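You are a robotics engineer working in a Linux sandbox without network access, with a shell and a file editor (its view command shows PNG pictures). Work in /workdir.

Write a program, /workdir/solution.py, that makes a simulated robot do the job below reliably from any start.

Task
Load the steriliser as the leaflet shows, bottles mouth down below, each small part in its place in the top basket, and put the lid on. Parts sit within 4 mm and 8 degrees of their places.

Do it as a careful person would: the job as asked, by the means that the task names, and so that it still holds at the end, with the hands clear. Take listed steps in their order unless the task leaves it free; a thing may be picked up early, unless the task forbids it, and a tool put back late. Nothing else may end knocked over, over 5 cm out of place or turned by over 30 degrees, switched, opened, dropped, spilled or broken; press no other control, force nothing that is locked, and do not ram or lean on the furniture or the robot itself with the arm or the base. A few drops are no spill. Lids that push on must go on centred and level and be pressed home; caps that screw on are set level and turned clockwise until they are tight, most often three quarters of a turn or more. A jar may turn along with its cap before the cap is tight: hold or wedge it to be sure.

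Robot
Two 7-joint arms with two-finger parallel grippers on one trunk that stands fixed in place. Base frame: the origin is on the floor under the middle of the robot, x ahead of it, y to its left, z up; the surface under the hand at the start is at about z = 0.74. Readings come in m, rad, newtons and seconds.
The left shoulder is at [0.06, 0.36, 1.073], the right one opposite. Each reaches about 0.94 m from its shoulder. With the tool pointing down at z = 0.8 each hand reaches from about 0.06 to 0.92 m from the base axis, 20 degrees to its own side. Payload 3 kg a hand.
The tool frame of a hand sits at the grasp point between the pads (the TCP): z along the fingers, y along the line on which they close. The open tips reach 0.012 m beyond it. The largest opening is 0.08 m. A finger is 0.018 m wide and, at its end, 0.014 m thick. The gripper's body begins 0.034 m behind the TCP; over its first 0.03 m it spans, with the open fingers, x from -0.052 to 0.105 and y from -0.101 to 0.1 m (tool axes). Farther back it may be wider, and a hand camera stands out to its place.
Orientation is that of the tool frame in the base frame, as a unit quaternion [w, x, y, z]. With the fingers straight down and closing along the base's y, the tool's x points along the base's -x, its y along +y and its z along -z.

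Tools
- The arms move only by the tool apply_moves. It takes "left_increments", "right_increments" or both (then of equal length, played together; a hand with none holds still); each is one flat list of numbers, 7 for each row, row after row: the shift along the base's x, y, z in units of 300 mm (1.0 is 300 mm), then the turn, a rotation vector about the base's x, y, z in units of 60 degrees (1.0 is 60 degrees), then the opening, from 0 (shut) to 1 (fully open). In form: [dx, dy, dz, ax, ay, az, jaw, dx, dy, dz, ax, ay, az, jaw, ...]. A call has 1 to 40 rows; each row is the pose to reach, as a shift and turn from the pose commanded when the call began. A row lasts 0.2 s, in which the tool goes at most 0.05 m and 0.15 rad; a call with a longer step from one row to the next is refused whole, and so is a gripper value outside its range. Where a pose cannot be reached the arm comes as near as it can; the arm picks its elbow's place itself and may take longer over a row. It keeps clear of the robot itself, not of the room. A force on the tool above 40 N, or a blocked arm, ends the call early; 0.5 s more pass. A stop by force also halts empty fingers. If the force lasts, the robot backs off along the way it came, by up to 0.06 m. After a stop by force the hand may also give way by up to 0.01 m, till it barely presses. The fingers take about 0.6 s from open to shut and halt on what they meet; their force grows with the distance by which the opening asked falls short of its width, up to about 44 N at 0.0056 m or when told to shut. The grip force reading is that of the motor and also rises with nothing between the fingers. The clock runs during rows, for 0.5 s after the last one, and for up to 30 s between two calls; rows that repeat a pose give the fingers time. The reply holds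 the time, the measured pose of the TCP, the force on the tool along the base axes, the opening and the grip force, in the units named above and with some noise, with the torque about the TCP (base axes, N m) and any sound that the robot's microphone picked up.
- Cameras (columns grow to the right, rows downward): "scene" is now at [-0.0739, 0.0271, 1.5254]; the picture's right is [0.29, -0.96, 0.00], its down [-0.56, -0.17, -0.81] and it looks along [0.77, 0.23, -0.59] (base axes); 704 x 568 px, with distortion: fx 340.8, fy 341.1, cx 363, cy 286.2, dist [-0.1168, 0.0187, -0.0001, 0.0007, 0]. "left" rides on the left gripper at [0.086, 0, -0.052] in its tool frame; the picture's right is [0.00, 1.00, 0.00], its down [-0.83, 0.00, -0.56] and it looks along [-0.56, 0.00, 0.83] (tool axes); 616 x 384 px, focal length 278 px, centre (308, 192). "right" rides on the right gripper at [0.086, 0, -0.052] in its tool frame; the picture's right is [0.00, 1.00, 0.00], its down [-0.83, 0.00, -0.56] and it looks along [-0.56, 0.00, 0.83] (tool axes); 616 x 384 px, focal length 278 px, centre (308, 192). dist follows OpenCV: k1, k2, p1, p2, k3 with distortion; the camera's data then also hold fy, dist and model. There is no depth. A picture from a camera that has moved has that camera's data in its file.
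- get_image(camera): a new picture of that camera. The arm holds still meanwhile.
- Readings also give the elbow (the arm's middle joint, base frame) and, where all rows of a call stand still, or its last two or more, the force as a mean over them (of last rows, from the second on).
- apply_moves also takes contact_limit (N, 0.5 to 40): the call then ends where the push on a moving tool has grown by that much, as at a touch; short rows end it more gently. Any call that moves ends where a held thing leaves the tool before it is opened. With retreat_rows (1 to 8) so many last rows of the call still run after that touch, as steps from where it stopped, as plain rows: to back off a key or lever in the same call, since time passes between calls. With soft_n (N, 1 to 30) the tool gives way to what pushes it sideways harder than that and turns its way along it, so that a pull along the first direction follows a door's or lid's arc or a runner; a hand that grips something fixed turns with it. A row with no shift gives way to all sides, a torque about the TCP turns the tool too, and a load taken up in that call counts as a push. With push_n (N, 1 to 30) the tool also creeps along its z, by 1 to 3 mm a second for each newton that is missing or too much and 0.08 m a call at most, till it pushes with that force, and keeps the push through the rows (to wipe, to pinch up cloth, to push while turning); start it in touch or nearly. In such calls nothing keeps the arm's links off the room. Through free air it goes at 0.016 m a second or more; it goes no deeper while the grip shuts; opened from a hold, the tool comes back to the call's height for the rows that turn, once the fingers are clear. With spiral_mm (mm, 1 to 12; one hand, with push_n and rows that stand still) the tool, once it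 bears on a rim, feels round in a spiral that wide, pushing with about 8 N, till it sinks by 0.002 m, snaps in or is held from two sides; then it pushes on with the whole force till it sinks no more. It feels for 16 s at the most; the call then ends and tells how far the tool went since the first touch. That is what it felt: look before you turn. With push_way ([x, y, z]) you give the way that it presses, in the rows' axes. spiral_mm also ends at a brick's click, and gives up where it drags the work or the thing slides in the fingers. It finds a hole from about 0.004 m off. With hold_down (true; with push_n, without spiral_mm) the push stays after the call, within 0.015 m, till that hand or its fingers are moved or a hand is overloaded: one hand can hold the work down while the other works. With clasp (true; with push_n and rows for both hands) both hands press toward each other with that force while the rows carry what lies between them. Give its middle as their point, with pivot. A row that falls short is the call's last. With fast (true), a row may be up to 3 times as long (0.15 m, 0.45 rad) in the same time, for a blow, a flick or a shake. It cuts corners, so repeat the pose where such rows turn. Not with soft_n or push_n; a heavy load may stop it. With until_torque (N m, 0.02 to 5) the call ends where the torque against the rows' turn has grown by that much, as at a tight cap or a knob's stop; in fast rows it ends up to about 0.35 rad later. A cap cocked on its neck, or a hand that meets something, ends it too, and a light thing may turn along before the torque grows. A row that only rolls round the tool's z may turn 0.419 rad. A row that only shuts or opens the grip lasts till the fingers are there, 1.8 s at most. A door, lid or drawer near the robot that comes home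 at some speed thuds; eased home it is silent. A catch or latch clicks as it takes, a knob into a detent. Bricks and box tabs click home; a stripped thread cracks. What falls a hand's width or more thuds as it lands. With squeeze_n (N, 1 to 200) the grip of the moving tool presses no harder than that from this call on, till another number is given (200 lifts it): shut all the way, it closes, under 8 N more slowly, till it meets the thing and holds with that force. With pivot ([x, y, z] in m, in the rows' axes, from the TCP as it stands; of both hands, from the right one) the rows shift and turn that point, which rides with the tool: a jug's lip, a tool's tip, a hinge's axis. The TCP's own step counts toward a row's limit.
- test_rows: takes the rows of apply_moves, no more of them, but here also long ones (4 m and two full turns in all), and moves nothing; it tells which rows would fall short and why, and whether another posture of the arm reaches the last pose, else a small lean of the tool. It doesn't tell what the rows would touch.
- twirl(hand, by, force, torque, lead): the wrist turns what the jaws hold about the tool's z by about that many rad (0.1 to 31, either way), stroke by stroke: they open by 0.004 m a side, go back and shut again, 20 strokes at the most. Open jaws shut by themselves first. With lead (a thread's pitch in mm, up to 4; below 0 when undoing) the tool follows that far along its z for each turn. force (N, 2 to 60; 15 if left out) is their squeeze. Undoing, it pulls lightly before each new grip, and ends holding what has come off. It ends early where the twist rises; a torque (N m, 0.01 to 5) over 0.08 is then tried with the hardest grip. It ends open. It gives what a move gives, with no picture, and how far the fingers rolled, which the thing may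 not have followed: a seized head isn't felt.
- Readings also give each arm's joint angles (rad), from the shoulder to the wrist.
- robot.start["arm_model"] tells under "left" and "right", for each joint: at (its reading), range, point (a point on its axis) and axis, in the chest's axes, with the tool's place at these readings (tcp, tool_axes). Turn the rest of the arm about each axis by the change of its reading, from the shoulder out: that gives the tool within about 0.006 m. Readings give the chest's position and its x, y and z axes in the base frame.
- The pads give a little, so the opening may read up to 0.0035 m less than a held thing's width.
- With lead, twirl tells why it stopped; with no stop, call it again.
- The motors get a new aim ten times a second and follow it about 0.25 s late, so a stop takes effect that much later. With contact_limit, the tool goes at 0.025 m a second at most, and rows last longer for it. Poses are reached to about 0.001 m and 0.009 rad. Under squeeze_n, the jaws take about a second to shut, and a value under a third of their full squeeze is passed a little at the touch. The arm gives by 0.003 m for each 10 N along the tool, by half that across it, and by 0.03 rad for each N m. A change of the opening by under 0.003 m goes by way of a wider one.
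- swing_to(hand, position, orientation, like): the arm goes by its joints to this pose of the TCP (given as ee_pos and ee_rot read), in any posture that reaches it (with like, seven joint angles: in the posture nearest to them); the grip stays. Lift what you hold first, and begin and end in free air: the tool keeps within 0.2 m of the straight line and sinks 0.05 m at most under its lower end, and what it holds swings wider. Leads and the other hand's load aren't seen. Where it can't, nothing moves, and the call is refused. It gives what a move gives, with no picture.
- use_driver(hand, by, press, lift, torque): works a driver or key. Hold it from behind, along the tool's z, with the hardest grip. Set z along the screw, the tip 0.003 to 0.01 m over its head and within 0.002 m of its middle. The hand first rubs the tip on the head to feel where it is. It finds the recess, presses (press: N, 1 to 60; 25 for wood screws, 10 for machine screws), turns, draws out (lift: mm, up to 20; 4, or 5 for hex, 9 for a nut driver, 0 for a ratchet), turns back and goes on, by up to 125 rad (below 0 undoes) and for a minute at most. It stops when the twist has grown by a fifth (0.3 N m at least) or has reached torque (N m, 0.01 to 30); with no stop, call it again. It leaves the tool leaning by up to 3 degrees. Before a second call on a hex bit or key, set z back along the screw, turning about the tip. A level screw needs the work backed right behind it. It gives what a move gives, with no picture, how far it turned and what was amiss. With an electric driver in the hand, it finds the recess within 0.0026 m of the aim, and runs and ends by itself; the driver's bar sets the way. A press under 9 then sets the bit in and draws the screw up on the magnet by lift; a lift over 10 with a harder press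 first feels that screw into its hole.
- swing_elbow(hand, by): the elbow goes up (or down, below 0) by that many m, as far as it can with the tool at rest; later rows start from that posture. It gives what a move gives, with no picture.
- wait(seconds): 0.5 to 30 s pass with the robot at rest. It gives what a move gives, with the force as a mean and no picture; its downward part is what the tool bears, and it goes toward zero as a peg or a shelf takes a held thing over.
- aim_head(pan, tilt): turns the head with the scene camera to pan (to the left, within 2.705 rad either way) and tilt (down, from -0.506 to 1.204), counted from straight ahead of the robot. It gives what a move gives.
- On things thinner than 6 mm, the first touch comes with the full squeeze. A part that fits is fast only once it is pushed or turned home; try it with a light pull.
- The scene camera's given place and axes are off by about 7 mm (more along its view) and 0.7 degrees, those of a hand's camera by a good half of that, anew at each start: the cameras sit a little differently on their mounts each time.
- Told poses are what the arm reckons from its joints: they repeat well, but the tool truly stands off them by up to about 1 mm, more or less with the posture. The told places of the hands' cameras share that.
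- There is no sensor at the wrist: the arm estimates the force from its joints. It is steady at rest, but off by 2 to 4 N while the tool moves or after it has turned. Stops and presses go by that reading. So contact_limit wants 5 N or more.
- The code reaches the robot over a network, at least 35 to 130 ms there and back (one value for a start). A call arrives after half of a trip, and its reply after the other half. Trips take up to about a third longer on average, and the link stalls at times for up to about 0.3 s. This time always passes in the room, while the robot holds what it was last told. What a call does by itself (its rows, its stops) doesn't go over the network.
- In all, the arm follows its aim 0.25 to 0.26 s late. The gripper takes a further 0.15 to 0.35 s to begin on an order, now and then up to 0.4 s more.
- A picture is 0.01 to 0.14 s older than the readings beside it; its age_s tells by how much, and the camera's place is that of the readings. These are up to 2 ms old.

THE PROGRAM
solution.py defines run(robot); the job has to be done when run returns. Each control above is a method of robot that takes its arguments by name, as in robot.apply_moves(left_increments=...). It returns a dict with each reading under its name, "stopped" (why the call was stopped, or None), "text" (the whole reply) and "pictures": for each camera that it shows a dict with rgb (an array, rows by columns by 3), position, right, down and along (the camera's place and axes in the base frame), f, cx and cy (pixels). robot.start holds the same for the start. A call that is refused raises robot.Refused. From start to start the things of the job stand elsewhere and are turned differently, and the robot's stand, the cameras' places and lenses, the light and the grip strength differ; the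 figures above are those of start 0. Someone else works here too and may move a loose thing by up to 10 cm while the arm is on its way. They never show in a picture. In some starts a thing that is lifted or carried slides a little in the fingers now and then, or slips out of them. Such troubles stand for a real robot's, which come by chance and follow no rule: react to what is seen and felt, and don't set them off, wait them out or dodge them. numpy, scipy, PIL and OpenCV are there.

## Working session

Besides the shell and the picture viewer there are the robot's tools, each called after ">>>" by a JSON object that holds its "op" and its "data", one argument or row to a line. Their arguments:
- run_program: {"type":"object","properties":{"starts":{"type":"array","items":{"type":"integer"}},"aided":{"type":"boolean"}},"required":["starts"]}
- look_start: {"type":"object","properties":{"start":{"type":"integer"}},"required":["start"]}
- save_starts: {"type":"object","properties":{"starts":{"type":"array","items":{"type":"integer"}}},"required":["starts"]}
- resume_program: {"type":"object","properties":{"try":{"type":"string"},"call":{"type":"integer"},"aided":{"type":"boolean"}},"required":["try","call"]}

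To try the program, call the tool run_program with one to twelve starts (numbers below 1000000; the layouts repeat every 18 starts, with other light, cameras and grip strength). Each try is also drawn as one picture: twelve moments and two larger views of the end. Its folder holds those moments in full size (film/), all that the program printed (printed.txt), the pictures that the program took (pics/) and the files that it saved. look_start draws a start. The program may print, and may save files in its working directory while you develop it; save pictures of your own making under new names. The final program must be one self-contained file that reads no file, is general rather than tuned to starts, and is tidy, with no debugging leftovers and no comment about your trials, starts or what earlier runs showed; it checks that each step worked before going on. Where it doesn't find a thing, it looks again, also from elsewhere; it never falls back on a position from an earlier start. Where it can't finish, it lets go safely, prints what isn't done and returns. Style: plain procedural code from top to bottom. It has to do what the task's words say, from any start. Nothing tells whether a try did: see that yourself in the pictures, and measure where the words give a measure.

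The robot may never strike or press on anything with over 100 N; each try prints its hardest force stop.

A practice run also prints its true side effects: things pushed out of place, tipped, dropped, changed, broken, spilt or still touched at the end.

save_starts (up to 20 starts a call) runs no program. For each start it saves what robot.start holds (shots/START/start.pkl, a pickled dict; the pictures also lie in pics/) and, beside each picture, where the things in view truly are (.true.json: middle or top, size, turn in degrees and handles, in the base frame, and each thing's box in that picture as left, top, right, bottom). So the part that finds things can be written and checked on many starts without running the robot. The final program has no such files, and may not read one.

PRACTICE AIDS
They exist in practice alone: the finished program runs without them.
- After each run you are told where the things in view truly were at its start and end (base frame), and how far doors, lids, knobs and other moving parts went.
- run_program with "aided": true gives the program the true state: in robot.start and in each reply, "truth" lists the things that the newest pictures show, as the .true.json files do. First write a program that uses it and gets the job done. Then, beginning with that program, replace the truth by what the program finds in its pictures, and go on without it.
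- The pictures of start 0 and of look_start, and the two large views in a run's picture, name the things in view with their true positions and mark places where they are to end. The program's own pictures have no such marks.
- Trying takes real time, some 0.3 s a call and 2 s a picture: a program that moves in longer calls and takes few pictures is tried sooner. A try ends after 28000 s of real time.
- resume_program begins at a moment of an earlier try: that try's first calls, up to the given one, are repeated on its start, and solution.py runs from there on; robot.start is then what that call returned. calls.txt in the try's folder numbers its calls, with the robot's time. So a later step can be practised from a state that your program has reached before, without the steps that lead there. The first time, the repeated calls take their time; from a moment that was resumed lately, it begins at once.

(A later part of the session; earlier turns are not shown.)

```bash
cd /workdir && ls && wc -l src/* && cat build.sh && cat src/a_shapes.py src/b_hand.py
```

```text
build.sh
dev
pics
runs
shots
solution.py
src
start0
  220 src/a_shapes.py
   75 src/b_hand.py
  279 src/c_vision.py
  228 src/d_motion.py
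  180 src/e_find.py
  235 src/f_plan.py
  218 src/g_job.py
   90 src/z_dev.py
 1525 total
#!/bin/bash
cd /workdir/src
if [ "$1" = final ]; then cat [a-y]_*.py > ../solution.py; else cat [a-z]_*.py > ../solution.py; fi
python3 -c "import ast;ast.parse(open('/workdir/solution.py').read())" && wc -l ../solution.py
"""Loads the steriliser in the leaflet's order: bottles, basket, rings, teats, soothers, hoods, lid.

Lengths are in millimetres and angles in degrees. A hand's pose is (x, y, z, yaw, tilt): its fingers always close
along a level line, and the tilt leans the hand about that line. Things are found by fitting their known shapes
to the pictures of the hand cameras.
"""
from itertools import product
from types import SimpleNamespace

import cv2
import numpy as np
from scipy.spatial.transform import Rotation

TABLE = 740.0
UP = np.array([0.0, 0.0, 1.0])


class Upset(Exception):
    """A step went wrong, but may work after a new look."""


class GiveUp(Exception):
    """The job cannot be finished; the message says why."""


# ---------------------------------------------------------------------------------------------------- shapes

def turn(axes, angles):
    return Rotation.from_euler(axes, angles, degrees=True).as_matrix()


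def unit(vectors):
    return vectors / np.maximum(np.linalg.norm(vectors, axis=-1, keepdims=True), 1e-9)


def wrap(angle, period=360):
    return (angle + period / 2) % period - period / 2


def mirrored(u, v):
    return sorted({(a * u, b * v) for a in (-1, 1) for b in (-1, 1)})


def circuit(core, radius, spacing):
    """Points round the rectangle with half sides `core`, and the outward direction at each."""
    corners = np.array([(1, 1), (-1, 1), (-1, -1), (1, -1)]) * core
    spine, angles = [], []
    for quarter, (a, b) in enumerate(zip(corners, np.roll(corners, -1, 0))):
        arc, side = int(1.6 * radius / spacing) + 3, int(np.linalg.norm(b - a) / spacing)
        spine += [a] * arc + list(np.linspace(a, b, side, endpoint=False))
        angles += list(quarter + np.arange(arc) / arc) + [quarter + 1] * side
    angles = np.array(angles) * np.pi / 2
    return np.array(spine), np.c_[np.cos(angles), np.sin(angles)]


def solid(colour, profile, at=(0, 0), core=(0, 0), creases=()):
    """A closed profile of (radius, height) corners swept round a point, or round the rectangle `core`.

    `creases` numbers the corners that show as an edge even where both of their sides are in view.
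    """
    corners, core = np.array(profile, float), np.array(core, float)
    pieces = [np.linspace(a, b, int(np.linalg.norm(b - a) / 2.5) + 1, endpoint=False)
              for a, b in zip(corners, np.roll(corners, -1, 0))]
    nodes = np.concatenate(pieces)
    step = np.roll(nodes, -1, 0) - nodes
    normal = unit(step[:, ::-1] * (1, -1))
    convex = ((np.roll(normal, 1, 0) * step).sum(1) < -1e-6) & (nodes[:, 0] > 0)
    crease = np.isin(np.arange(len(nodes)), np.cumsum([0] + [len(piece) for piece in pieces])[list(creases)])
    radius = corners[:, 0].max()
    low, high = np.r_[at - core - radius, corners[:, 1].min()], np.r_[at + core + radius, corners[:, 1].max()]

    section = np.zeros((int(4 * (high[2] - low[2])) + 2, int(4 * radius) + 3), np.uint8)
    cv2.fillPoly(section, [np.round(4 * (corners - (0, low[2]))).astype(np.int32)], 1)

    spine, out = circuit(core, radius, 2)
    hoops = [np.c_[at + spine + r * out, np.full(len(out), z)] for r, z in nodes if r > 0]
    flat = np.mgrid[-core[0]:core[0] + 1:2, -core[1]:core[1] + 1:2].reshape(2, -1).T + at
    faces = [np.c_[flat, np.full(len(flat), z)] for r, z in corners if r == 0]

    spine, out = circuit(core, radius, 3)
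    return SimpleNamespace(colour=colour, at=np.array(at), core=core, nodes=nodes, step=step, normal=normal,
                           convex=convex, crease=crease, spine=spine + at, out=out, low=low, high=high,
                           section=section > 0, skin=np.concatenate(hoops + faces))


def pegs(colour, profile, places, creases=()):
    return [solid(colour, profile, at, creases=creases) for at in places]


TRAY = (118, 73)
SHAPES = {
    'mat': [solid('blue', [(0, 0), (12, 0), (14, 3), (13.5, 9.5), (0, 4)], core=(135.5, 150)),
            *pegs(None, [(0, 4), (10.6, 4), (10.6, 26), (5, 46), (0, 46)], [(u, 128) for u in (-108, -36, 36, 108)]),
            *pegs(None, [(8, 4), (10, 4), (10, 31), (8, 31)], [(-108, -128), (-36, -128)])],
    'leaflet': [solid('white', [(0, -3), (1, -3), (1, 0), (0, 0)], at=(0, 148), core=(209, 148))],
    'base': [solid('white', [(0, 0), (20.5, 0), (22, 2), (22, 150.5), (22, 156), (19, 156), (19, 150.5), (19, 45.5),
                             (0, 45.5)], core=TRAY, creases=[3, 6]),
             *pegs('green', [(0, 45.5), (11.6, 45.5), (11.6, 67), (5.5, 90), (0, 90)], mirrored(72, 40))],
    'basket': [solid('green', [(0, 0), (15, 0), (18, 5.5), (22, 5.5), (22, 30), (19, 30), (19, 7), (15, 3.6),
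                               (0, 3.6)], core=TRAY, creases=[4, 5]),
               solid('white', [(0, 3.6), (9, 3.6), (9, 48), (10.65, 48), (10.65, 54), (0, 54)]),
               *pegs('white', [(0, 3.6), (16.3, 3.6), (16.3, 11), (11.5, 17.8), (0, 17.8)], mirrored(104, 56), [3]),
               *pegs('tan', [(0, 3.6), (6.5, 3.6), (6.5, 8.8), (3.9, 13.8), (0, 13.8)], mirrored(52, 56)),
               *pegs('tan', [(0, 3.6), (10.3, 3.6), (10.3, 17.8), (8.4, 29.5), (0, 29.5)],
                     mirrored(52, 0) + mirrored(0, 56), [3]),
               *pegs('pink', [(8.2, 3.6), (9.7, 3.6), (9.7, 31), (8.2, 31)], mirrored(104, 0))],
    'lid': [solid('white', [(19, 5.4), (22, 5.4), (22, 9.5), (19, 9.5)], core=TRAY),
            solid('clear', [(0, 0), (18, 0), (20, 36), (17, 39.5), (0, 39.5)], core=TRAY),
            solid('green', [(0, 39.5), (15.7, 39.5), (15, 48), (15, 56), (17.2, 58.5), (17.2, 62.8), (0, 62.8)])],
    'bottle': [solid('white', [(0, 0), (16.4, 0), (17, 15), (22.5, 27), (24, 33), (24, 97), (22.8, 99.2), (20.5, 100),
                               (0, 100)], creases=[6]),
               solid('orange', [(0, 34), (24.1, 34), (24.1, 46), (0, 46)], creases=[2])],
    'ring': [solid('orange', [(17, 0), (20.9, 0), (21, 11.2), (18.6, 12), (18.6, 19.2), (17.8, 20.2), (11.6, 20.2),
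                              (11.6, 16.5), (17, 16.5)], creases=[6])],
    'teat': [solid('tan', [(0, 0), (14.8, 0), (15.8, 1.2), (15.6, 2.8), (11.6, 2.8), (11.4, 13.7), (8.1, 19), (5.4, 23),
                           (5.1, 28), (5.7, 33), (4.2, 36.8), (0, 38.2)])],
    'soother': [solid('pink', [(0, 26), (17.1, 26), (17.8, 27), (17.8, 29), (17, 30), (8.4, 30), (8.3, 40.4),
                               (6.4, 41.7), (0, 41.8)]),
                solid('tan', [(0, 0.7), (3.6, 2.3), (6, 6), (6.2, 10), (4.5, 16), (4.5, 26), (0, 26)])],
    'hood': [solid('white', [(0, 0), (20.65, 0), (20, 20), (17.7, 32), (15.6, 38), (12.6, 41), (0, 42.5)])],
}
PARTS = {'bottle': 4, 'ring': 4, 'teat': 4, 'soother': 2, 'hood': 4}    # the round things, and how many there are
SKINS = {kind: np.concatenate([s.skin for s in solids]) for kind, solids in SHAPES.items()}
HEIGHTS = {kind: points[:, 2].max() for kind, points in SKINS.items()}


def new_thing(kind, pos, rot, lost=False):
    """`pos` is its foot, `on` what it was put on, `hand` the hand that holds it; a `lost` thing has to be looked for."""
    return SimpleNamespace(kind=kind, pos=np.array(pos, float), rot=rot, on=None, hand=None, lost=lost)


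def heading(thing):
    return np.degrees(np.arctan2(thing.rot[1, 0], thing.rot[0, 0]))


def lean(thing):
    return np.degrees(np.arccos(np.clip(thing.rot[2, 2], -1, 1)))


def middle(thing):
    return thing.pos + HEIGHTS[thing.kind] / 2 * thing.rot[:, 2]


def skin(thing):
    return thing.pos + SKINS[thing.kind] @ thing.rot.T


def pierced(shape, starts, ways, nearest):
    """Which rays, counted from `nearest` along their way, pass through the solid."""
    safe = np.where(abs(ways) < 1e-6, 1e-6, ways)
    a, b = (shape.low - starts) / safe, (shape.high - starts) / safe
    enter, leave = np.maximum(np.minimum(a, b).max(1), nearest), np.maximum(a, b).min(1)
    hit = enter < leave
    if hit.any():
        along = np.linspace(enter[hit], leave[hit], int((leave - enter)[hit].max() / 2) + 3)
        points = starts[hit] + along[..., None] * ways[hit]
        radius = np.linalg.norm(np.maximum(abs(points[..., :2] - shape.at) - shape.core, 0), axis=-1)
        row = np.clip(4 * (points[..., 2] - shape.low[2]), 0, shape.section.shape[0] - 1).astype(int)
        column = np.minimum(4 * radius, shape.section.shape[1] - 1).astype(int)
        hit[hit] = shape.section[row, column].any(0)
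    return hit


def solid_edges(shape, eye):
    """Points of the solid that show as edges from `eye`, their directions, and the surface normals there."""
    nodes, step, normal, spine, out = shape.nodes, shape.step, shape.normal, shape.spine, shape.out

    def swept(planar, outward):
        return np.c_[planar[:, :1] * outward, planar[:, 1]]

    radial = ((eye[:2] - spine) * out).sum(1)
    facing = normal[:, :1] * (radial - nodes[:, :1]) + normal[:, 1:] * (eye[2] - nodes[:, 1:])
    front, front_before = facing > 0, np.roll(facing > 0, 1, 0)

    j, k = np.nonzero((front != front_before) & shape.convex[:, None] | front & front_before & shape.crease[:, None])
    rims = (np.c_[spine[k], np.zeros(len(k))] + swept(nodes[j], out[k]),
            np.c_[-out[k, 1], out[k, 0], np.zeros(len(k))], swept(normal[j] + normal[j - 1], out[k]))

    j, k = np.nonzero((front != np.roll(front, 1, 1)) & (normal[:, :1] > 0.05))
    share = (facing[j, k] / (facing[j, k] - facing[j, k - 1]))[:, None]
    between = unit(out[k] * (1 - share) + out[k - 1] * share)
    flanks = (np.c_[spine[k], np.zeros(len(k))] + swept(nodes[j] + step[j] / 2, between),
              swept(step[j], between), swept(normal[j], between))
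    return [np.concatenate(pair) for pair in zip(rims, flanks)]


def hidden(points, eye, things):
    """Which points lie behind an opaque solid, as seen from `eye`."""
    ways, behind = unit(eye - points), np.zeros(len(points), bool)
    for thing in things:
        starts, local_ways = (points - thing.pos) @ thing.rot, ways @ thing.rot
        for shape in SHAPES[thing.kind]:
            if shape.colour != 'clear':
                behind |= pierced(shape, starts, local_ways, 2.0)
    return behind


def outline(thing, eye, others=()):
    """A table, in the thing's frame, of those of its edge points that can be seen from `eye` past the others.

    `across` is square to the edge and to the line of sight; `border` marks where it leaves the solid's colour.
    """
    local_eye = (eye - thing.pos) @ thing.rot
    tables = []
    for shape in SHAPES[thing.kind]:
        if shape.colour in (None, 'clear'):
            continue
        points, directions, normals = solid_edges(shape, local_eye)
        sight = unit(local_eye - points)
        across = unit(np.cross(directions, sight))
        across *= np.sign((across * normals).sum(1, keepdims=True))
        table = np.zeros(len(points), [('point', float, 3), ('across', float, 3), ('normal', float, 3),
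                                       ('border', bool), ('colour', 'U6')])
        table['point'], table['across'], table['normal'], table['colour'] = points, across, unit(normals), shape.colour
        table['border'] = ~pierced(shape, points + 1.2 * across, sight, -np.inf)
        tables.append(table)
    table = np.concatenate(tables)
    lifted = table['point'] + 0.3 * table['normal'] + 0.6 * table['across']
    return table[~hidden(thing.pos + lifted @ thing.rot.T, eye, [thing, *others])]


# -------------------------------------------------------------------------------------------------- the hands

SHOULDERS = {'left': np.array([60.0, 360, 1073]), 'right': np.array([60.0, -360, 1073])}
YAW_RANGE = {'left': (-195, 100), 'right': (-100, 195)}    # counted from the line between shoulder and hand
UPPER_ARM, FOREARM = 327.0, 393.0
USUAL_JOINTS = [0, -0.2, 0, 2.3, 0, 1.05, 0]
WIDEST = 80.0
CAMERA, SIGHT = np.array([86, 0, -52]), np.array([-0.64, 0, 0.77])    # in the tool's frame; a sight past the fingers


def tool_axes(poses):
    poses = np.asarray(poses, float)
    return turn('yz', poses[..., [4, 3]]) * (-1, 1, -1)


def hexahedron(bottom, top):
    """The corners of a block that runs between two (x0, x1, y0, y1, z) rectangles."""
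    return np.array([[[(x, y, face[4]) for y in face[2:4]] for x in face[:2]] for face in (bottom, top)], float)


def surface(block, spacing):
    """Points on the faces of a block."""
    for axis in range(3):
        a, b = block.take(0, axis), block.take(1, axis)
        block = np.linspace(a, b, int(np.linalg.norm(b - a, axis=-1).max() / spacing) + 2, axis=axis)
    inner = np.zeros(block.shape[:3], bool)
    inner[1:-1, 1:-1, 1:-1] = True
    return block[~inner]


def fingers(opening):
    tip = hexahedron((-9, 9, 0, 14, 11.5), (-9, 9, 0, 14, -6))
    link = hexahedron((-9, 9, 7, 14, -6), (-10.5, 10.5, 16, 27, -28))
    return [(block + (0, opening / 2, 0)) * (1, side, 1) for block in (tip, link) for side in (-1, 1)]


# Palm, the box behind it, camera, camera arm and wrist, each a few millimetres larger than it is.
HAND_BODY = np.concatenate([
    surface(hexahedron((-22, 22, -106, 106, -31), (-33, 33, -106, 106, -115)), 7),
    surface(hexahedron((-56, -25, -20, 20, -41), (-56, -25, -20, 20, -85)), 7),
    surface(hexahedron((72, 98, -19, 19, -45), (90, 116, -19, 19, -75)), 7),
    surface(hexahedron((60, 100, -10, 10, -66), (25, 60, -10, 10, -100)), 7),
    [(50 * np.cos(a), 50 * np.sin(a), z) for a in np.arange(20) * np.pi / 10 for z in range(-295, -100, 20)]])


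def hand_points(opening):
    return np.concatenate([HAND_BODY] + [surface(block, 5) for block in fingers(opening)])


def wrists(hand, poses):
    """Where the wrist joint is for each pose."""
    along = tool_axes(poses)[..., 2]
    flange = poses[:, :3] - 207 * along
    back = SHOULDERS[hand] - flange
    return flange + 88 * unit(back - along * (back * along).sum(1, keepdims=True))


def strain(hand, poses):
    """How far the wrist is inside the arm's reach; below zero where a pose cannot be taken."""
    arm = wrists(hand, poses) - SHOULDERS[hand]
    yaw = poses[:, 3] - np.degrees(np.arctan2(poses[:, 1] - SHOULDERS[hand][1], poses[:, 0] - SHOULDERS[hand][0]))
    length = np.linalg.norm(arm, axis=1)
    return np.min([UPPER_ARM + FOREARM - 12 - length, length - 280,
                   yaw - YAW_RANGE[hand][0], YAW_RANGE[hand][1] - yaw], axis=0)


def wrist_bend(hand, poses):
    """The sine of the angle by which the hand droops from the forearm. The joints wind up where it nears zero."""
    arm = wrists(hand, poses) - SHOULDERS[hand]
    length, along = np.linalg.norm(arm, axis=1), tool_axes(poses)[..., 2]
    corner = np.arccos(np.clip((FOREARM ** 2 + length ** 2 - UPPER_ARM ** 2) / (2 * FOREARM * length), -1, 1))
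    pitch = np.arcsin(arm[:, 2] / length) - corner - np.radians(12)
    return np.sin(pitch) * (along[:, :2] * unit(arm[:, :2])).sum(1) - np.cos(pitch) * along[:, 2]
```

```bash
cd /workdir && cat src/c_vision.py src/d_motion.py
```

```text
# ----------------------------------------------------------------------------------------------------- vision

# Each colour is a stretch in the plane (log red/green, log blue/green), from pale to deep.
COLOURS = {'white': ((0, 0), (-0.04, 0.03)), 'green': ((-0.2, -0.09), (-0.55, -0.24)),
           'blue': ((-0.3, 0.25), (-0.95, 0.52)), 'pink': ((0.28, 0.11), (0.7, 0.28)),
           'orange': ((0.42, -0.35), (0.58, -1.0)), 'tan': ((0.16, -0.25), (0.26, -0.6))}

# How freely a fit may shift (x, y, z) and turn (x, y, z) a thing.
ON_TABLE = np.array([20, 20, 0, 0, 0, 10.0])
STANDING = np.array([10, 10, 0.7, 0.3, 0.3, 5.0])
LOOSE = np.array([10, 10, 4, 8, 8, 8.0])
IN_FINGERS = np.array([1.5, 0.8, 5, 1.5, 2, 2.0])
MOUNT_ERROR = np.array([4, 4, 4, 0.5, 0.5, 0.5])

SEEN, SURE = 0.48, 0.68    # evidence from which a thing counts as seen, and from which no better fit is sought


def chroma(rgb):
    logs = np.log(rgb + 6)
    return logs[..., [0, 2]] - logs[..., 1:2]


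def colour_cast(rgb):
    """The tint that the camera and the light give to grey things."""
    tints = chroma(cv2.blur(rgb.astype(np.float32), (5, 5)))[rgb.min(2) > 70]
    cast = np.zeros(2)
    for radius in (0.2, 0.15, 0.1):
        cast = np.median(tints[np.linalg.norm(tints - cast, axis=1) < radius], axis=0)
    return cast


def edge_directions(smooth):
    """For each pixel a complex number: twice the angle of the edge through it, and up to 1 long if it is distinct."""
    slope = cv2.Sobel(smooth, -1, 1, 0) + 1j * cv2.Sobel(smooth, -1, 0, 1)
    square = (slope ** 2).sum(2)
    real, imaginary, power = (cv2.GaussianBlur(layer.astype(np.float32), (0, 0), 0.8)
                              for layer in (square.real, square.imag, (abs(slope) ** 2).sum(2)))
    return (real + 1j * imaginary) / (power + 3 * np.quantile(power, 0.25))


def new_picture(job, hand, shot, tool, opening):
    smooth = cv2.GaussianBlur(shot['rgb'].astype(np.float32), (0, 0), 0.7)
    tints = (chroma(smooth) - job.cast[hand]).astype(np.float32)
    mismatch = {}
    for colour, ends in COLOURS.items():
        pale, deep = np.array(ends, np.float32)
        share = np.clip((tints - pale) @ (deep - pale) / ((deep - pale) ** 2).sum(), 0, 1)
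        mismatch[colour] = np.linalg.norm(tints - pale - share[..., None] * (deep - pale), axis=-1)
    axes = Rotation.from_matrix(np.array([shot['right'], shot['down'], shot['along']]).T).as_matrix()
    return SimpleNamespace(hand=hand, smooth=smooth, light=np.log(smooth.mean(2) + 6), mismatch=mismatch,
                           grain=edge_directions(smooth), told=(1000 * np.array(shot['position']), axes),
                           f=shot['f'], centre=np.array([shot['cx'], shot['cy']]), tool=tool, opening=opening)


def aim(job, picture):
    """Sets the picture's viewpoint by the camera's true mount, and marks what the fingers leave free."""
    (position, axes), mount = picture.told, job.mount[picture.hand]
    picture.eye = position + axes @ mount[:3]
    picture.axes = axes @ Rotation.from_rotvec(mount[3:], degrees=True).as_matrix()
    free = np.zeros(picture.smooth.shape[:2], np.uint8)
    free[3:-3, 3:-3] = 1
    for block in fingers(picture.opening):
        corners = project(picture, picture.tool[0] + block.reshape(-1, 3) @ picture.tool[1].T)
        hull = cv2.convexHull(corners.astype(np.int32))
        cv2.fillConvexPoly(free, hull, 0)
        cv2.polylines(free, [hull], True, 0, 7)
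    picture.free = free > 0
    return picture


def project(picture, points):
    seen = (points - picture.eye) @ picture.axes
    return picture.f * seen[..., :2] / np.maximum(seen[..., 2:], 1) + picture.centre


def pixel(image, spots):
    columns = np.clip(spots[..., 0] + 0.5, 0, image.shape[1] - 1).astype(np.int32)
    rows = np.clip(spots[..., 1] + 0.5, 0, image.shape[0] - 1).astype(np.int32)
    return image[rows, columns]


def contrast(picture, colour, inner, outer):
    """From 0 to 1: how clearly the inner spots have the colour and the outer spots do not."""
    inside, outside = pixel(picture.mismatch[colour], inner), pixel(picture.mismatch[colour], outer)
    shading = np.minimum(abs(pixel(picture.light, inner) - pixel(picture.light, outer)) / 0.25, 0.6)
    return np.exp(-(inside / 0.25) ** 2) * np.clip((outside - inside) / 0.1 + shading, 0, 1)


def visible_edges(job, thing, picture):
    edges = outline(thing, picture.eye, [other for other in job.things if other is not thing and not other.lost])
    return edges[pixel(picture.free, project(picture, thing.pos + edges['point'] @ thing.rot.T))]


def match(thing, pictures, edges, shifts, blur):
    """For each shift of the thing, from 0 to 1: how well the colours along its outline agree with the pictures."""
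    totals, counts = {}, {}
    for picture, table in zip(pictures, edges):
        for colour in np.unique(table['colour'][table['border']]):
            rows = table[table['border'] & (table['colour'] == colour)]
            rows = rows[::len(rows) // 60 + 1]
            points = thing.pos + rows['point'] @ thing.rot.T + shifts[:, None]
            across = blur * rows['across'] @ thing.rot.T
            inner, outer = project(picture, points - across), project(picture, points + across)
            seen = pixel(picture.free, outer) & pixel(picture.free, inner)
            totals[colour] = totals.get(colour, 0) + (seen * contrast(picture, colour, inner, outer)).sum(1)
            counts[colour] = counts.get(colour, 0) + seen.sum(1)
    weights = {colour: np.minimum(count, 15) for colour, count in counts.items()}
    score = sum(weights[colour] * totals[colour] / (counts[colour] + 4) for colour in counts)
    return score / (sum(weights.values()) + 1e-6) + np.zeros(len(shifts))


def alignment(thing, pictures, edges, shifts):
    """For each shift of the thing, up to 1: how much of its outline lies along edges of the pictures."""
    total, count = np.zeros(len(shifts)), 4
    for picture, table in zip(pictures, edges):
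        rows = table[::len(table) // 150 + 1]
        points = thing.pos + rows['point'] @ thing.rot.T
        normals = unit(project(picture, points + rows['across'] @ thing.rot.T) - project(picture, points)) @ (1, -1j)
        spots = project(picture, points + shifts[:, None])
        seen = pixel(picture.free, spots)
        total += (seen * (pixel(picture.grain, spots) * normals ** 2).real).sum(1)
        count += seen.sum(1)
    return total / count


def evidence(job, thing, pictures):
    """Up to 1: how well the thing shows, by its edges and its colours, where it is believed to be."""
    edges, tints = [visible_edges(job, thing, picture) for picture in pictures], [0]
    for picture, table in zip(pictures, edges):
        for colour in COLOURS:
            rows = table[table['border'] & (table['colour'] == colour)]
            inner = project(picture, thing.pos + (rows['point'] - 1.5 * rows['across']) @ thing.rot.T)
            tints += list(np.exp(-(pixel(picture.mismatch[colour], inner) / 0.25) ** 2))
    return alignment(thing, pictures, edges, np.zeros((1, 3)))[0] * min(np.mean(tints) / 0.55, 1)


def in_view(job, thing, pictures):
    enough = 70 if thing.kind in PARTS else 250
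    return sum(len(visible_edges(job, thing, picture)) for picture in pictures) > enough


def grid(half, step, axes=((1, 0, 0), (0, 1, 0))):
    ticks = step * np.arange(-(half // step), half // step + 1)
    return np.array(list(product(ticks, ticks)), float) @ np.array(axes, float)


def best_shifts(starts, pictures, shifts, blur):
    """Each starting pose at the shift where it suits the pictures best, as (score, thing), the best first."""
    found = []
    for start in starts:
        edges = [outline(start, picture.eye) for picture in pictures]
        scores = match(start, pictures, edges, shifts, blur)
        if blur < 4:
            scores = (scores + alignment(start, pictures, edges, shifts)) / 2
        found.append((scores.max(), new_thing(start.kind, start.pos + shifts[scores.argmax()], start.rot)))
    return sorted(found, key=lambda pair: -pair[0])


def edge_offsets(picture, edges, spots, normals, reach):
    """How many pixels along its normal the picture's edge lies from each spot; NaN where there is none."""
    ticks = np.arange(-reach - 1, reach + 1.01, 0.25)
    line = spots[:, None] + normals[:, None] * ticks[:, None]
    sideways = normals[:, None, ::-1] * (1, -1)
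    profile = sum(cv2.remap(picture.smooth, (line + side * sideways).astype(np.float32), None, cv2.INTER_LINEAR)
                  for side in (-1, 0, 1)) / 3
    change = profile[:, 4:] - profile[:, :-4]
    strength = np.linalg.norm(change - 0.5 * change.mean(-1, keepdims=True), axis=-1)
    before, here, after, ticks, line = strength[:, :-2], strength[:, 1:-1], strength[:, 2:], ticks[3:-3], line[:, 3:-3]
    merit = np.sqrt(here) * (here >= before) * (here > after) * (here > 3) * np.exp(-0.5 * (ticks / reach) ** 2)
    for colour in np.unique(edges['colour'][edges['border']]):
        rows = edges['border'] & (edges['colour'] == colour)
        gap = 1.5 * normals[rows, None]
        merit[rows] *= 0.4 + contrast(picture, colour, line[rows] - gap, line[rows] + gap)
    best = np.arange(len(spots)), merit.argmax(1)
    fraction = (before[best] - after[best]) / np.minimum(before[best] - 2 * here[best] + after[best], -1e-6) / 8
    return np.where(merit[best] > 0, ticks[best[1]] + fraction, np.nan)


def edge_equations(thing, picture, edges, reach):
    """The measured edge points, their offsets, the offsets' change for a shift of the point, and their noise."""
    points = thing.pos + edges['point'] @ thing.rot.T
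    spots = project(picture, points)
    normals = unit(project(picture, points + 0.1 * edges['across'] @ thing.rot.T) - spots)
    offsets = edge_offsets(picture, edges, spots, normals, reach)
    scale = picture.f / ((points - picture.eye) @ picture.axes[:, 2])
    slopes = np.c_[normals, -(normals * (spots - picture.centre)).sum(1) / picture.f] @ picture.axes.T * scale[:, None]
    found = np.isfinite(offsets)
    return points[found], offsets[found], slopes[found], np.hypot(0.3, 0.25 * scale[found])


def twist_slopes(points, slopes, pivot, axes):
    return np.c_[slopes @ axes, np.radians(np.cross(points - pivot, slopes)) @ axes]


def fit(job, things, pictures, freedom, reaches=(4, 2.5, 2), frame=None, calibrate=False):
    """Moves the things, and with `calibrate` the camera's mount, until their edges lie on those of the pictures.

    `frame` is the pivot and the axes that `freedom` refers to; by default each thing's foot and the room's axes.
    """
    hand = pictures[0].hand
    edges = [[visible_edges(job, thing, picture) for picture in pictures] for thing in things]
    starts = [(thing.pos, thing.rot, *(frame or (thing.pos, np.eye(3)))) for thing in things]
    give = np.r_[np.tile(freedom, len(things)), MOUNT_ERROR * calibrate]
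    mount, state = job.mount[hand], np.zeros(len(give))
    for reach in reaches:
        blocks = []
        for (n, thing), (m, picture) in product(enumerate(things), enumerate(pictures)):
            if len(edges[n][m]):
                points, offsets, slopes, noise = edge_equations(thing, picture, edges[n][m], reach)
                block = np.zeros((len(points), len(give)))
                block[:, 6 * n:6 * n + 6] = twist_slopes(points, slopes, *starts[n][2:])
                block[:, -6:] = -twist_slopes(points, slopes, picture.eye, picture.axes)
                blocks.append((block * give, offsets, noise, 1 / (noise * np.sqrt(1 + len(points) / 40))))
        if not blocks:
            return
        matrix, offsets, noise, trust = (np.concatenate(column) for column in zip(*blocks))
        step = np.zeros(len(give))
        for width in (reach / 2, reach / 4, reach / 5, reach / 6):
            weights = trust ** 2 / (1 + ((offsets - matrix @ step) / np.hypot(width, noise)) ** 2) ** 2
            step = np.linalg.solve(matrix.T * weights @ matrix + np.eye(len(give)), matrix.T @ (weights * offsets) - state)
        state += step
        changes = (state * give).reshape(-1, 6)
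        for thing, change, (pos, rot, pivot, axes) in zip(things, changes, starts):
            spin = axes @ change[3:]
            if thing.kind in PARTS:
                spin -= rot[:, 2] * (spin @ rot[:, 2])
            spin = Rotation.from_rotvec(spin, degrees=True).as_matrix()
            relocate(job, thing, pivot + spin @ (pos - pivot) + axes @ change[:3], spin @ rot)
        if calibrate:
            job.mount[hand] = mount + changes[-1]
            for picture in pictures:
                aim(job, picture)


def relocate(job, thing, pos, rot):
    """Changes where the thing is believed to be, along with all that rests on it."""
    spin = rot @ thing.rot.T
    for other in job.things:
        if other.on is thing:
            relocate(job, other, pos + spin @ (other.pos - thing.pos), spin @ other.rot)
    thing.pos, thing.rot = pos, rot


def fit_best(job, thing, guesses, pictures, freedom, reaches, frame=None):
    """Fits the thing from each guess and leaves it at the best of the fits, whose evidence it returns."""
    fits = []
    for guess in guesses:
        relocate(job, thing, guess.pos, guess.rot)
        fit(job, [thing], pictures, freedom, reaches, frame)
        fits.append((evidence(job, thing, pictures), thing.pos, thing.rot))
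    score, pos, rot = max(fits, key=lambda found: found[0])
    relocate(job, thing, pos, rot)
    return score


def track(job, thing, pictures, freedom):
    """Refits a thing near where it is believed to be, standing or in the fingers. Tells whether it shows there."""
    before, frame, small = new_thing(thing.kind, thing.pos, thing.rot), None, thing.kind in PARTS
    searches = [(SURE, [before], grid(14, 2))]
    if thing.hand:    # it may have slid down between the pads; a small part's turn is rare, and easily imagined
        pivot, across = job.tool[thing.hand][0], job.tool[thing.hand][1][:, 1]
        frame, (step, enough) = (pivot, np.c_[np.cross(across, UP), across, UP]), (4, SEEN) if small else (1, SURE)
        spins = Rotation.from_rotvec(np.outer(np.arange(-6, 7) * step, across), degrees=True).as_matrix()
        turned = [new_thing(thing.kind, pivot + spin @ (before.pos - pivot), spin @ before.rot) for spin in spins]
        searches = [(SURE, [before], np.outer(np.arange(-14, 15), UP)), (enough, turned, grid(9, 1, frame[1].T[::2]))]
    score = fit_best(job, thing, [before], pictures, freedom, (4, 2.5, 2), frame)
    for enough, starts, shifts in searches:
        if score < enough:
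            nearest = thing.pos, thing.rot
            guesses = [guess for _, guess in best_shifts(starts, pictures, shifts, 2)[:4]] + [before]
            farther = fit_best(job, thing, guesses, pictures, freedom, (4, 2.5, 2), frame)
            if farther > score + (0.1 if small else 0.02):
                score = farther
            else:
                relocate(job, thing, *nearest)
    if score < SEEN:
        relocate(job, thing, before.pos, before.rot)
    return score >= SEEN

# ---------------------------------------------------------------------------------------------------- clearance

MAP_CORNER, MAP_SIZE, CELL = np.array([100.0, -900.0]), (520, 900), 2.0
WALL_X = 1035
SILL_X, SILL_Z = 800, 1090    # the window sill overhangs the table behind the steriliser and to its left


def disc(radius):
    return cv2.getStructuringElement(cv2.MORPH_ELLIPSE, (2 * round(radius / CELL) + 1,) * 2)


def relief(things):
    """The height of these things over each cell of the table."""
    heights = np.full(MAP_SIZE, TABLE, np.float32)
    for thing in things:
        points = skin(thing)
        np.maximum.at(heights, cells(points), points[:, 2].astype(np.float32))
    return heights


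def height_map(job, margin, target=None):
    """The height of whatever stands within `margin` of each cell. The thing to be picked gets no margin."""
    heights = relief(thing for thing in job.things if thing.hand is None and thing is not target)
    return np.maximum(cv2.dilate(heights, disc(margin)), relief([target] if target else []))


def cells(points):
    return tuple(np.clip((points[..., i] - MAP_CORNER[i]) / CELL, 0, MAP_SIZE[i] - 1).astype(np.int32) for i in (0, 1))


def in_room(hand, poses, points):
    """Where these points of the tool, and the underside of the wrist joint, are at each pose."""
    placed = poses[:, None, :3] + points @ tool_axes(poses).transpose(0, 2, 1)
    return np.concatenate([placed, wrists(hand, poses)[:, None] + grid(40, 20) - 62 * UP], axis=1)


def gaps(hand, poses, points, heights):
    """How far the tool could sink from each pose before it touched something."""
    placed = in_room(hand, poses, points)
    return (placed[..., 2] - heights[cells(placed)]).min(1)


def attainable(job, hand, poses):
    """Which poses the arm can take without meeting the wall or the window sill."""
    placed = in_room(hand, poses, HAND_BODY[::3])
    x, y, z = placed.transpose(2, 0, 1)
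    blocked = (x > WALL_X) | (x > SILL_X) & (z > SILL_Z) & (y > job.sill_end)
    return (strain(hand, poses) >= 0) & ~blocked.any(1)


def load_points(job, hand):
    """Points of the thing in this hand, in the tool's frame."""
    if job.held[hand] is None:
        return np.zeros((0, 3))
    thing, pos, rot = job.held[hand]
    points = SKINS[thing.kind]
    return pos + points[np.unique(np.round(points / 7), axis=0, return_index=True)[1]] @ rot.T


def subdivide(corners, length, angle):
    """Poses along the straight legs between the corners, at most `length` and `angle` apart."""
    legs = [corners[:1]]
    for a, b in zip(corners, corners[1:]):
        count = int(max(np.linalg.norm(b[:3] - a[:3]) / length, np.linalg.norm(b[3:5] - a[3:5]) / angle)) + 1
        legs.append(np.linspace(a, b, count + 1)[1:])
    return np.concatenate(legs)


def taut(heights):
    """The indices at which a string drawn over these heights rests on them."""
    rests = []
    for i, z in enumerate(heights):
        while len(rests) > 1 and ((heights[rests[-1]] - heights[rests[-2]]) * (i - rests[-2])
                                  <= (z - heights[rests[-2]]) * (rests[-1] - rests[-2])):
            rests.pop()
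        rests.append(i)
    return rests


def route(job, hand, goal, opening):
    """Poses that lead up, over whatever is in the way, and down to the goal; None if there is no such way."""
    start = job.pose[hand]
    points = np.concatenate([hand_points(opening), hand_points(job.width[hand]), load_points(job, hand)])
    for margin in (14, 4):
        heights = height_map(job, margin)
        for x in (np.inf, 720, 600, 480):
            corners = np.array([start, start, goal, goal])
            corners[1:3, 0] = np.minimum(corners[1:3, 0], x)
            path = subdivide(corners, 8, 3)
            needed = path[:, 2] - gaps(hand, path, points, heights) + 4 + margin
            needed[[0, -1]] = np.maximum(needed[[0, -1]], (start[2], goal[2]))
            rests = taut(needed)
            path[:, 2] = np.interp(np.arange(len(path)), rests, needed[rests])
            if attainable(job, hand, path[1:]).all():
                return np.concatenate([path, [goal]])
    return None


# ------------------------------------------------------------------------------------------------------- moving

PARKED = {'left': np.array([500.0, 450, 1070, 0, 5]), 'right': np.array([500.0, -400, 1070, 0, 5])}


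def take_readings(job, reply):
    for hand in SHOULDERS:
        axes = Rotation.from_quat(np.roll(reply[hand + '_ee_rot'], -1)).as_matrix()
        job.tool[hand] = pos, axes = 1000 * np.array(reply[hand + '_ee_pos']), axes
        job.width[hand], job.joints[hand] = 1000 * reply[hand + '_grip_width'], reply[hand + '_joint angles']
        if job.held[hand] is not None:
            thing, offset, rot = job.held[hand]
            relocate(job, thing, pos + axes @ offset, axes @ rot)


def adopt_reading(job, hand):
    """Takes the measured pose for the commanded one, as the robot does after a stop."""
    job.commanded[hand] = pos, axes = job.tool[hand]
    yaw = np.degrees(np.arctan2(-axes[0, 1], axes[1, 1]))
    yaw = job.pose[hand][3] + wrap(yaw - job.pose[hand][3])
    job.pose[hand] = np.r_[pos, yaw, np.degrees(np.arctan2(axes[2, 0], -axes[2, 2]))]


def thinned(path):
    """As few of the poses as keep to the path's corners and to the longest step of a row."""
    keep = [0]
    for i in range(2, len(path)):
        step, chord = path[i] - path[keep[-1]], np.linspace(path[keep[-1]], path[i], i - keep[-1] + 1)
        bend = np.linalg.norm(np.cross(path[keep[-1]:i, :3] - chord[0, :3], unit(step[:3])), axis=1).max()
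        if np.linalg.norm(step[:3]) > 44 or np.linalg.norm(step[3:5]) > 7.5 or bend > 2:
            keep.append(i - 1)
    return path[keep + [-1]]


def move(job, hand, poses, opening=None, **options):
    """Runs the hand through the poses and sets its opening from the second on. Tells whether it got to the end."""
    poses = np.array(poses, float)
    first = subdivide(np.array([job.pose[hand], poses[0]]), 35, 6)[1:]
    rest = thinned(subdivide(poses, 15, 3))[1:] if len(poses) > 1 else poses[:0]
    path = np.concatenate([first, poses[:1], rest, poses[-1:]])
    jaws = np.full(len(path), job.jaw[hand])
    if opening is not None:
        jaws[len(first):] = np.clip(opening, 0, WIDEST)
    while len(path):
        count = min(40, 1 + int((np.cumsum(np.linalg.norm(np.diff(path[:, 3:], axis=0), axis=1)) < 160).sum()))
        part, axes = path[:count], tool_axes(path[:count])
        pos, rot = job.commanded[hand]
        rows = np.c_[(part[:, :3] - pos) / 300, Rotation.from_matrix(axes @ rot.T).as_rotvec(degrees=True) / 60,
                     jaws[:count] / WIDEST]
        reply = job.robot.apply_moves(**{hand + '_increments': rows.ravel().tolist()}, **options)
        take_readings(job, reply)
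        job.jaw[hand] = jaws[count - 1]
        short = np.linalg.norm(job.tool[hand][0] - part[-1, :3]) > 6 or abs(job.tool[hand][1] - axes[-1]).max() > 0.05
        if reply['stopped'] or short:
            job.pose[hand] = part[np.linalg.norm(part[:, :3] - job.tool[hand][0], axis=1).argmin()]
            adopt_reading(job, hand)
            return False
        job.pose[hand], job.commanded[hand] = part[-1], (part[-1, :3], axes[-1])
        path, jaws = path[count:], jaws[count:]
    return True


def set_jaws(job, hand, opening, **options):
    job.jaw[hand] = float(np.clip(opening, 0, WIDEST))
    rows = [0, 0, 0, 0, 0, 0, job.jaw[hand] / WIDEST] * 2
    reply = job.robot.apply_moves(**{hand + '_increments': rows}, **options)
    take_readings(job, reply)
    if reply['stopped']:
        adopt_reading(job, hand)


def unwind(job, hand):
    """If the arm's joints have wound up, takes it into free air and swings it back to its usual posture."""
    joints = job.joints[hand]
    if max(abs(joints[0]), abs(joints[2])) < 1.5 and abs(joints[4]) < 2 and joints[5] > -0.2:
        return
    path = route(job, hand, PARKED[hand], job.width[hand])
    if path is not None:
        move(job, hand, path)
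    orientation = np.roll(Rotation.from_matrix(tool_axes(PARKED[hand])).as_quat(), 1)
    take_readings(job, job.robot.swing_to(hand=hand, position=(PARKED[hand][:3] / 1000).tolist(),
                                          orientation=orientation.tolist(), like=USUAL_JOINTS))
    job.pose[hand] = PARKED[hand]
    adopt_reading(job, hand)


def travel(job, hand, goal, opening):
    """Takes the empty hand to the goal, and tells whether it got there."""
    unwind(job, hand)
    path = route(job, hand, goal, opening)
    return path is not None and move(job, hand, path, opening)


def raised(pose, height):
    return pose + (0, 0, height, 0, 0)


def photograph(job, hand):
    shot = job.robot.get_image(camera=hand)['pictures'][hand]
    return aim(job, new_picture(job, hand, shot, job.tool[hand], job.width[hand]))


def park(job, hand):
    if np.linalg.norm(job.pose[hand] - PARKED[hand]) > 20:
        travel(job, hand, PARKED[hand], WIDEST)


def make_room(job, hand):
    park(job, 'left' if hand == 'right' else 'right')


def view(job, hand, target, yaw):
    """A picture of the target from above, with the empty hand at about this yaw; None if it cannot get there."""
    changes = np.array(list(product((0, -20, 20, -45, 45), (0, 12, -12, -24, 24), (0, -40, 40, 80))), float)
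    yaws, tilts, distances = (changes[np.argsort(abs(changes) @ (1, 1.5, 0.3), kind='stable')] + (yaw, 6, 320)).T
    poses = np.c_[np.zeros((len(yaws), 3)), yaws, tilts]
    poses[:, :3] = target - distances[:, None] * (tool_axes(poses) @ SIGHT) - tool_axes(poses) @ CAMERA
    free = attainable(job, hand, poses) & (gaps(hand, poses, hand_points(WIDEST), height_map(job, 50)) > 30)
    for pose in poses[free & (poses[:, 2] > 960) & (wrist_bend(hand, poses) > 0.3)][:3]:
        if travel(job, hand, pose, WIDEST):
            return photograph(job, hand)
    return None


def views(job, hand, plan):
    """The pictures of those (target, yaw) pairs that the hand can get to."""
    make_room(job, hand)
    pictures = [view(job, hand, target, yaw) for target, yaw in plan]
    return [picture for picture in pictures if picture is not None]
```

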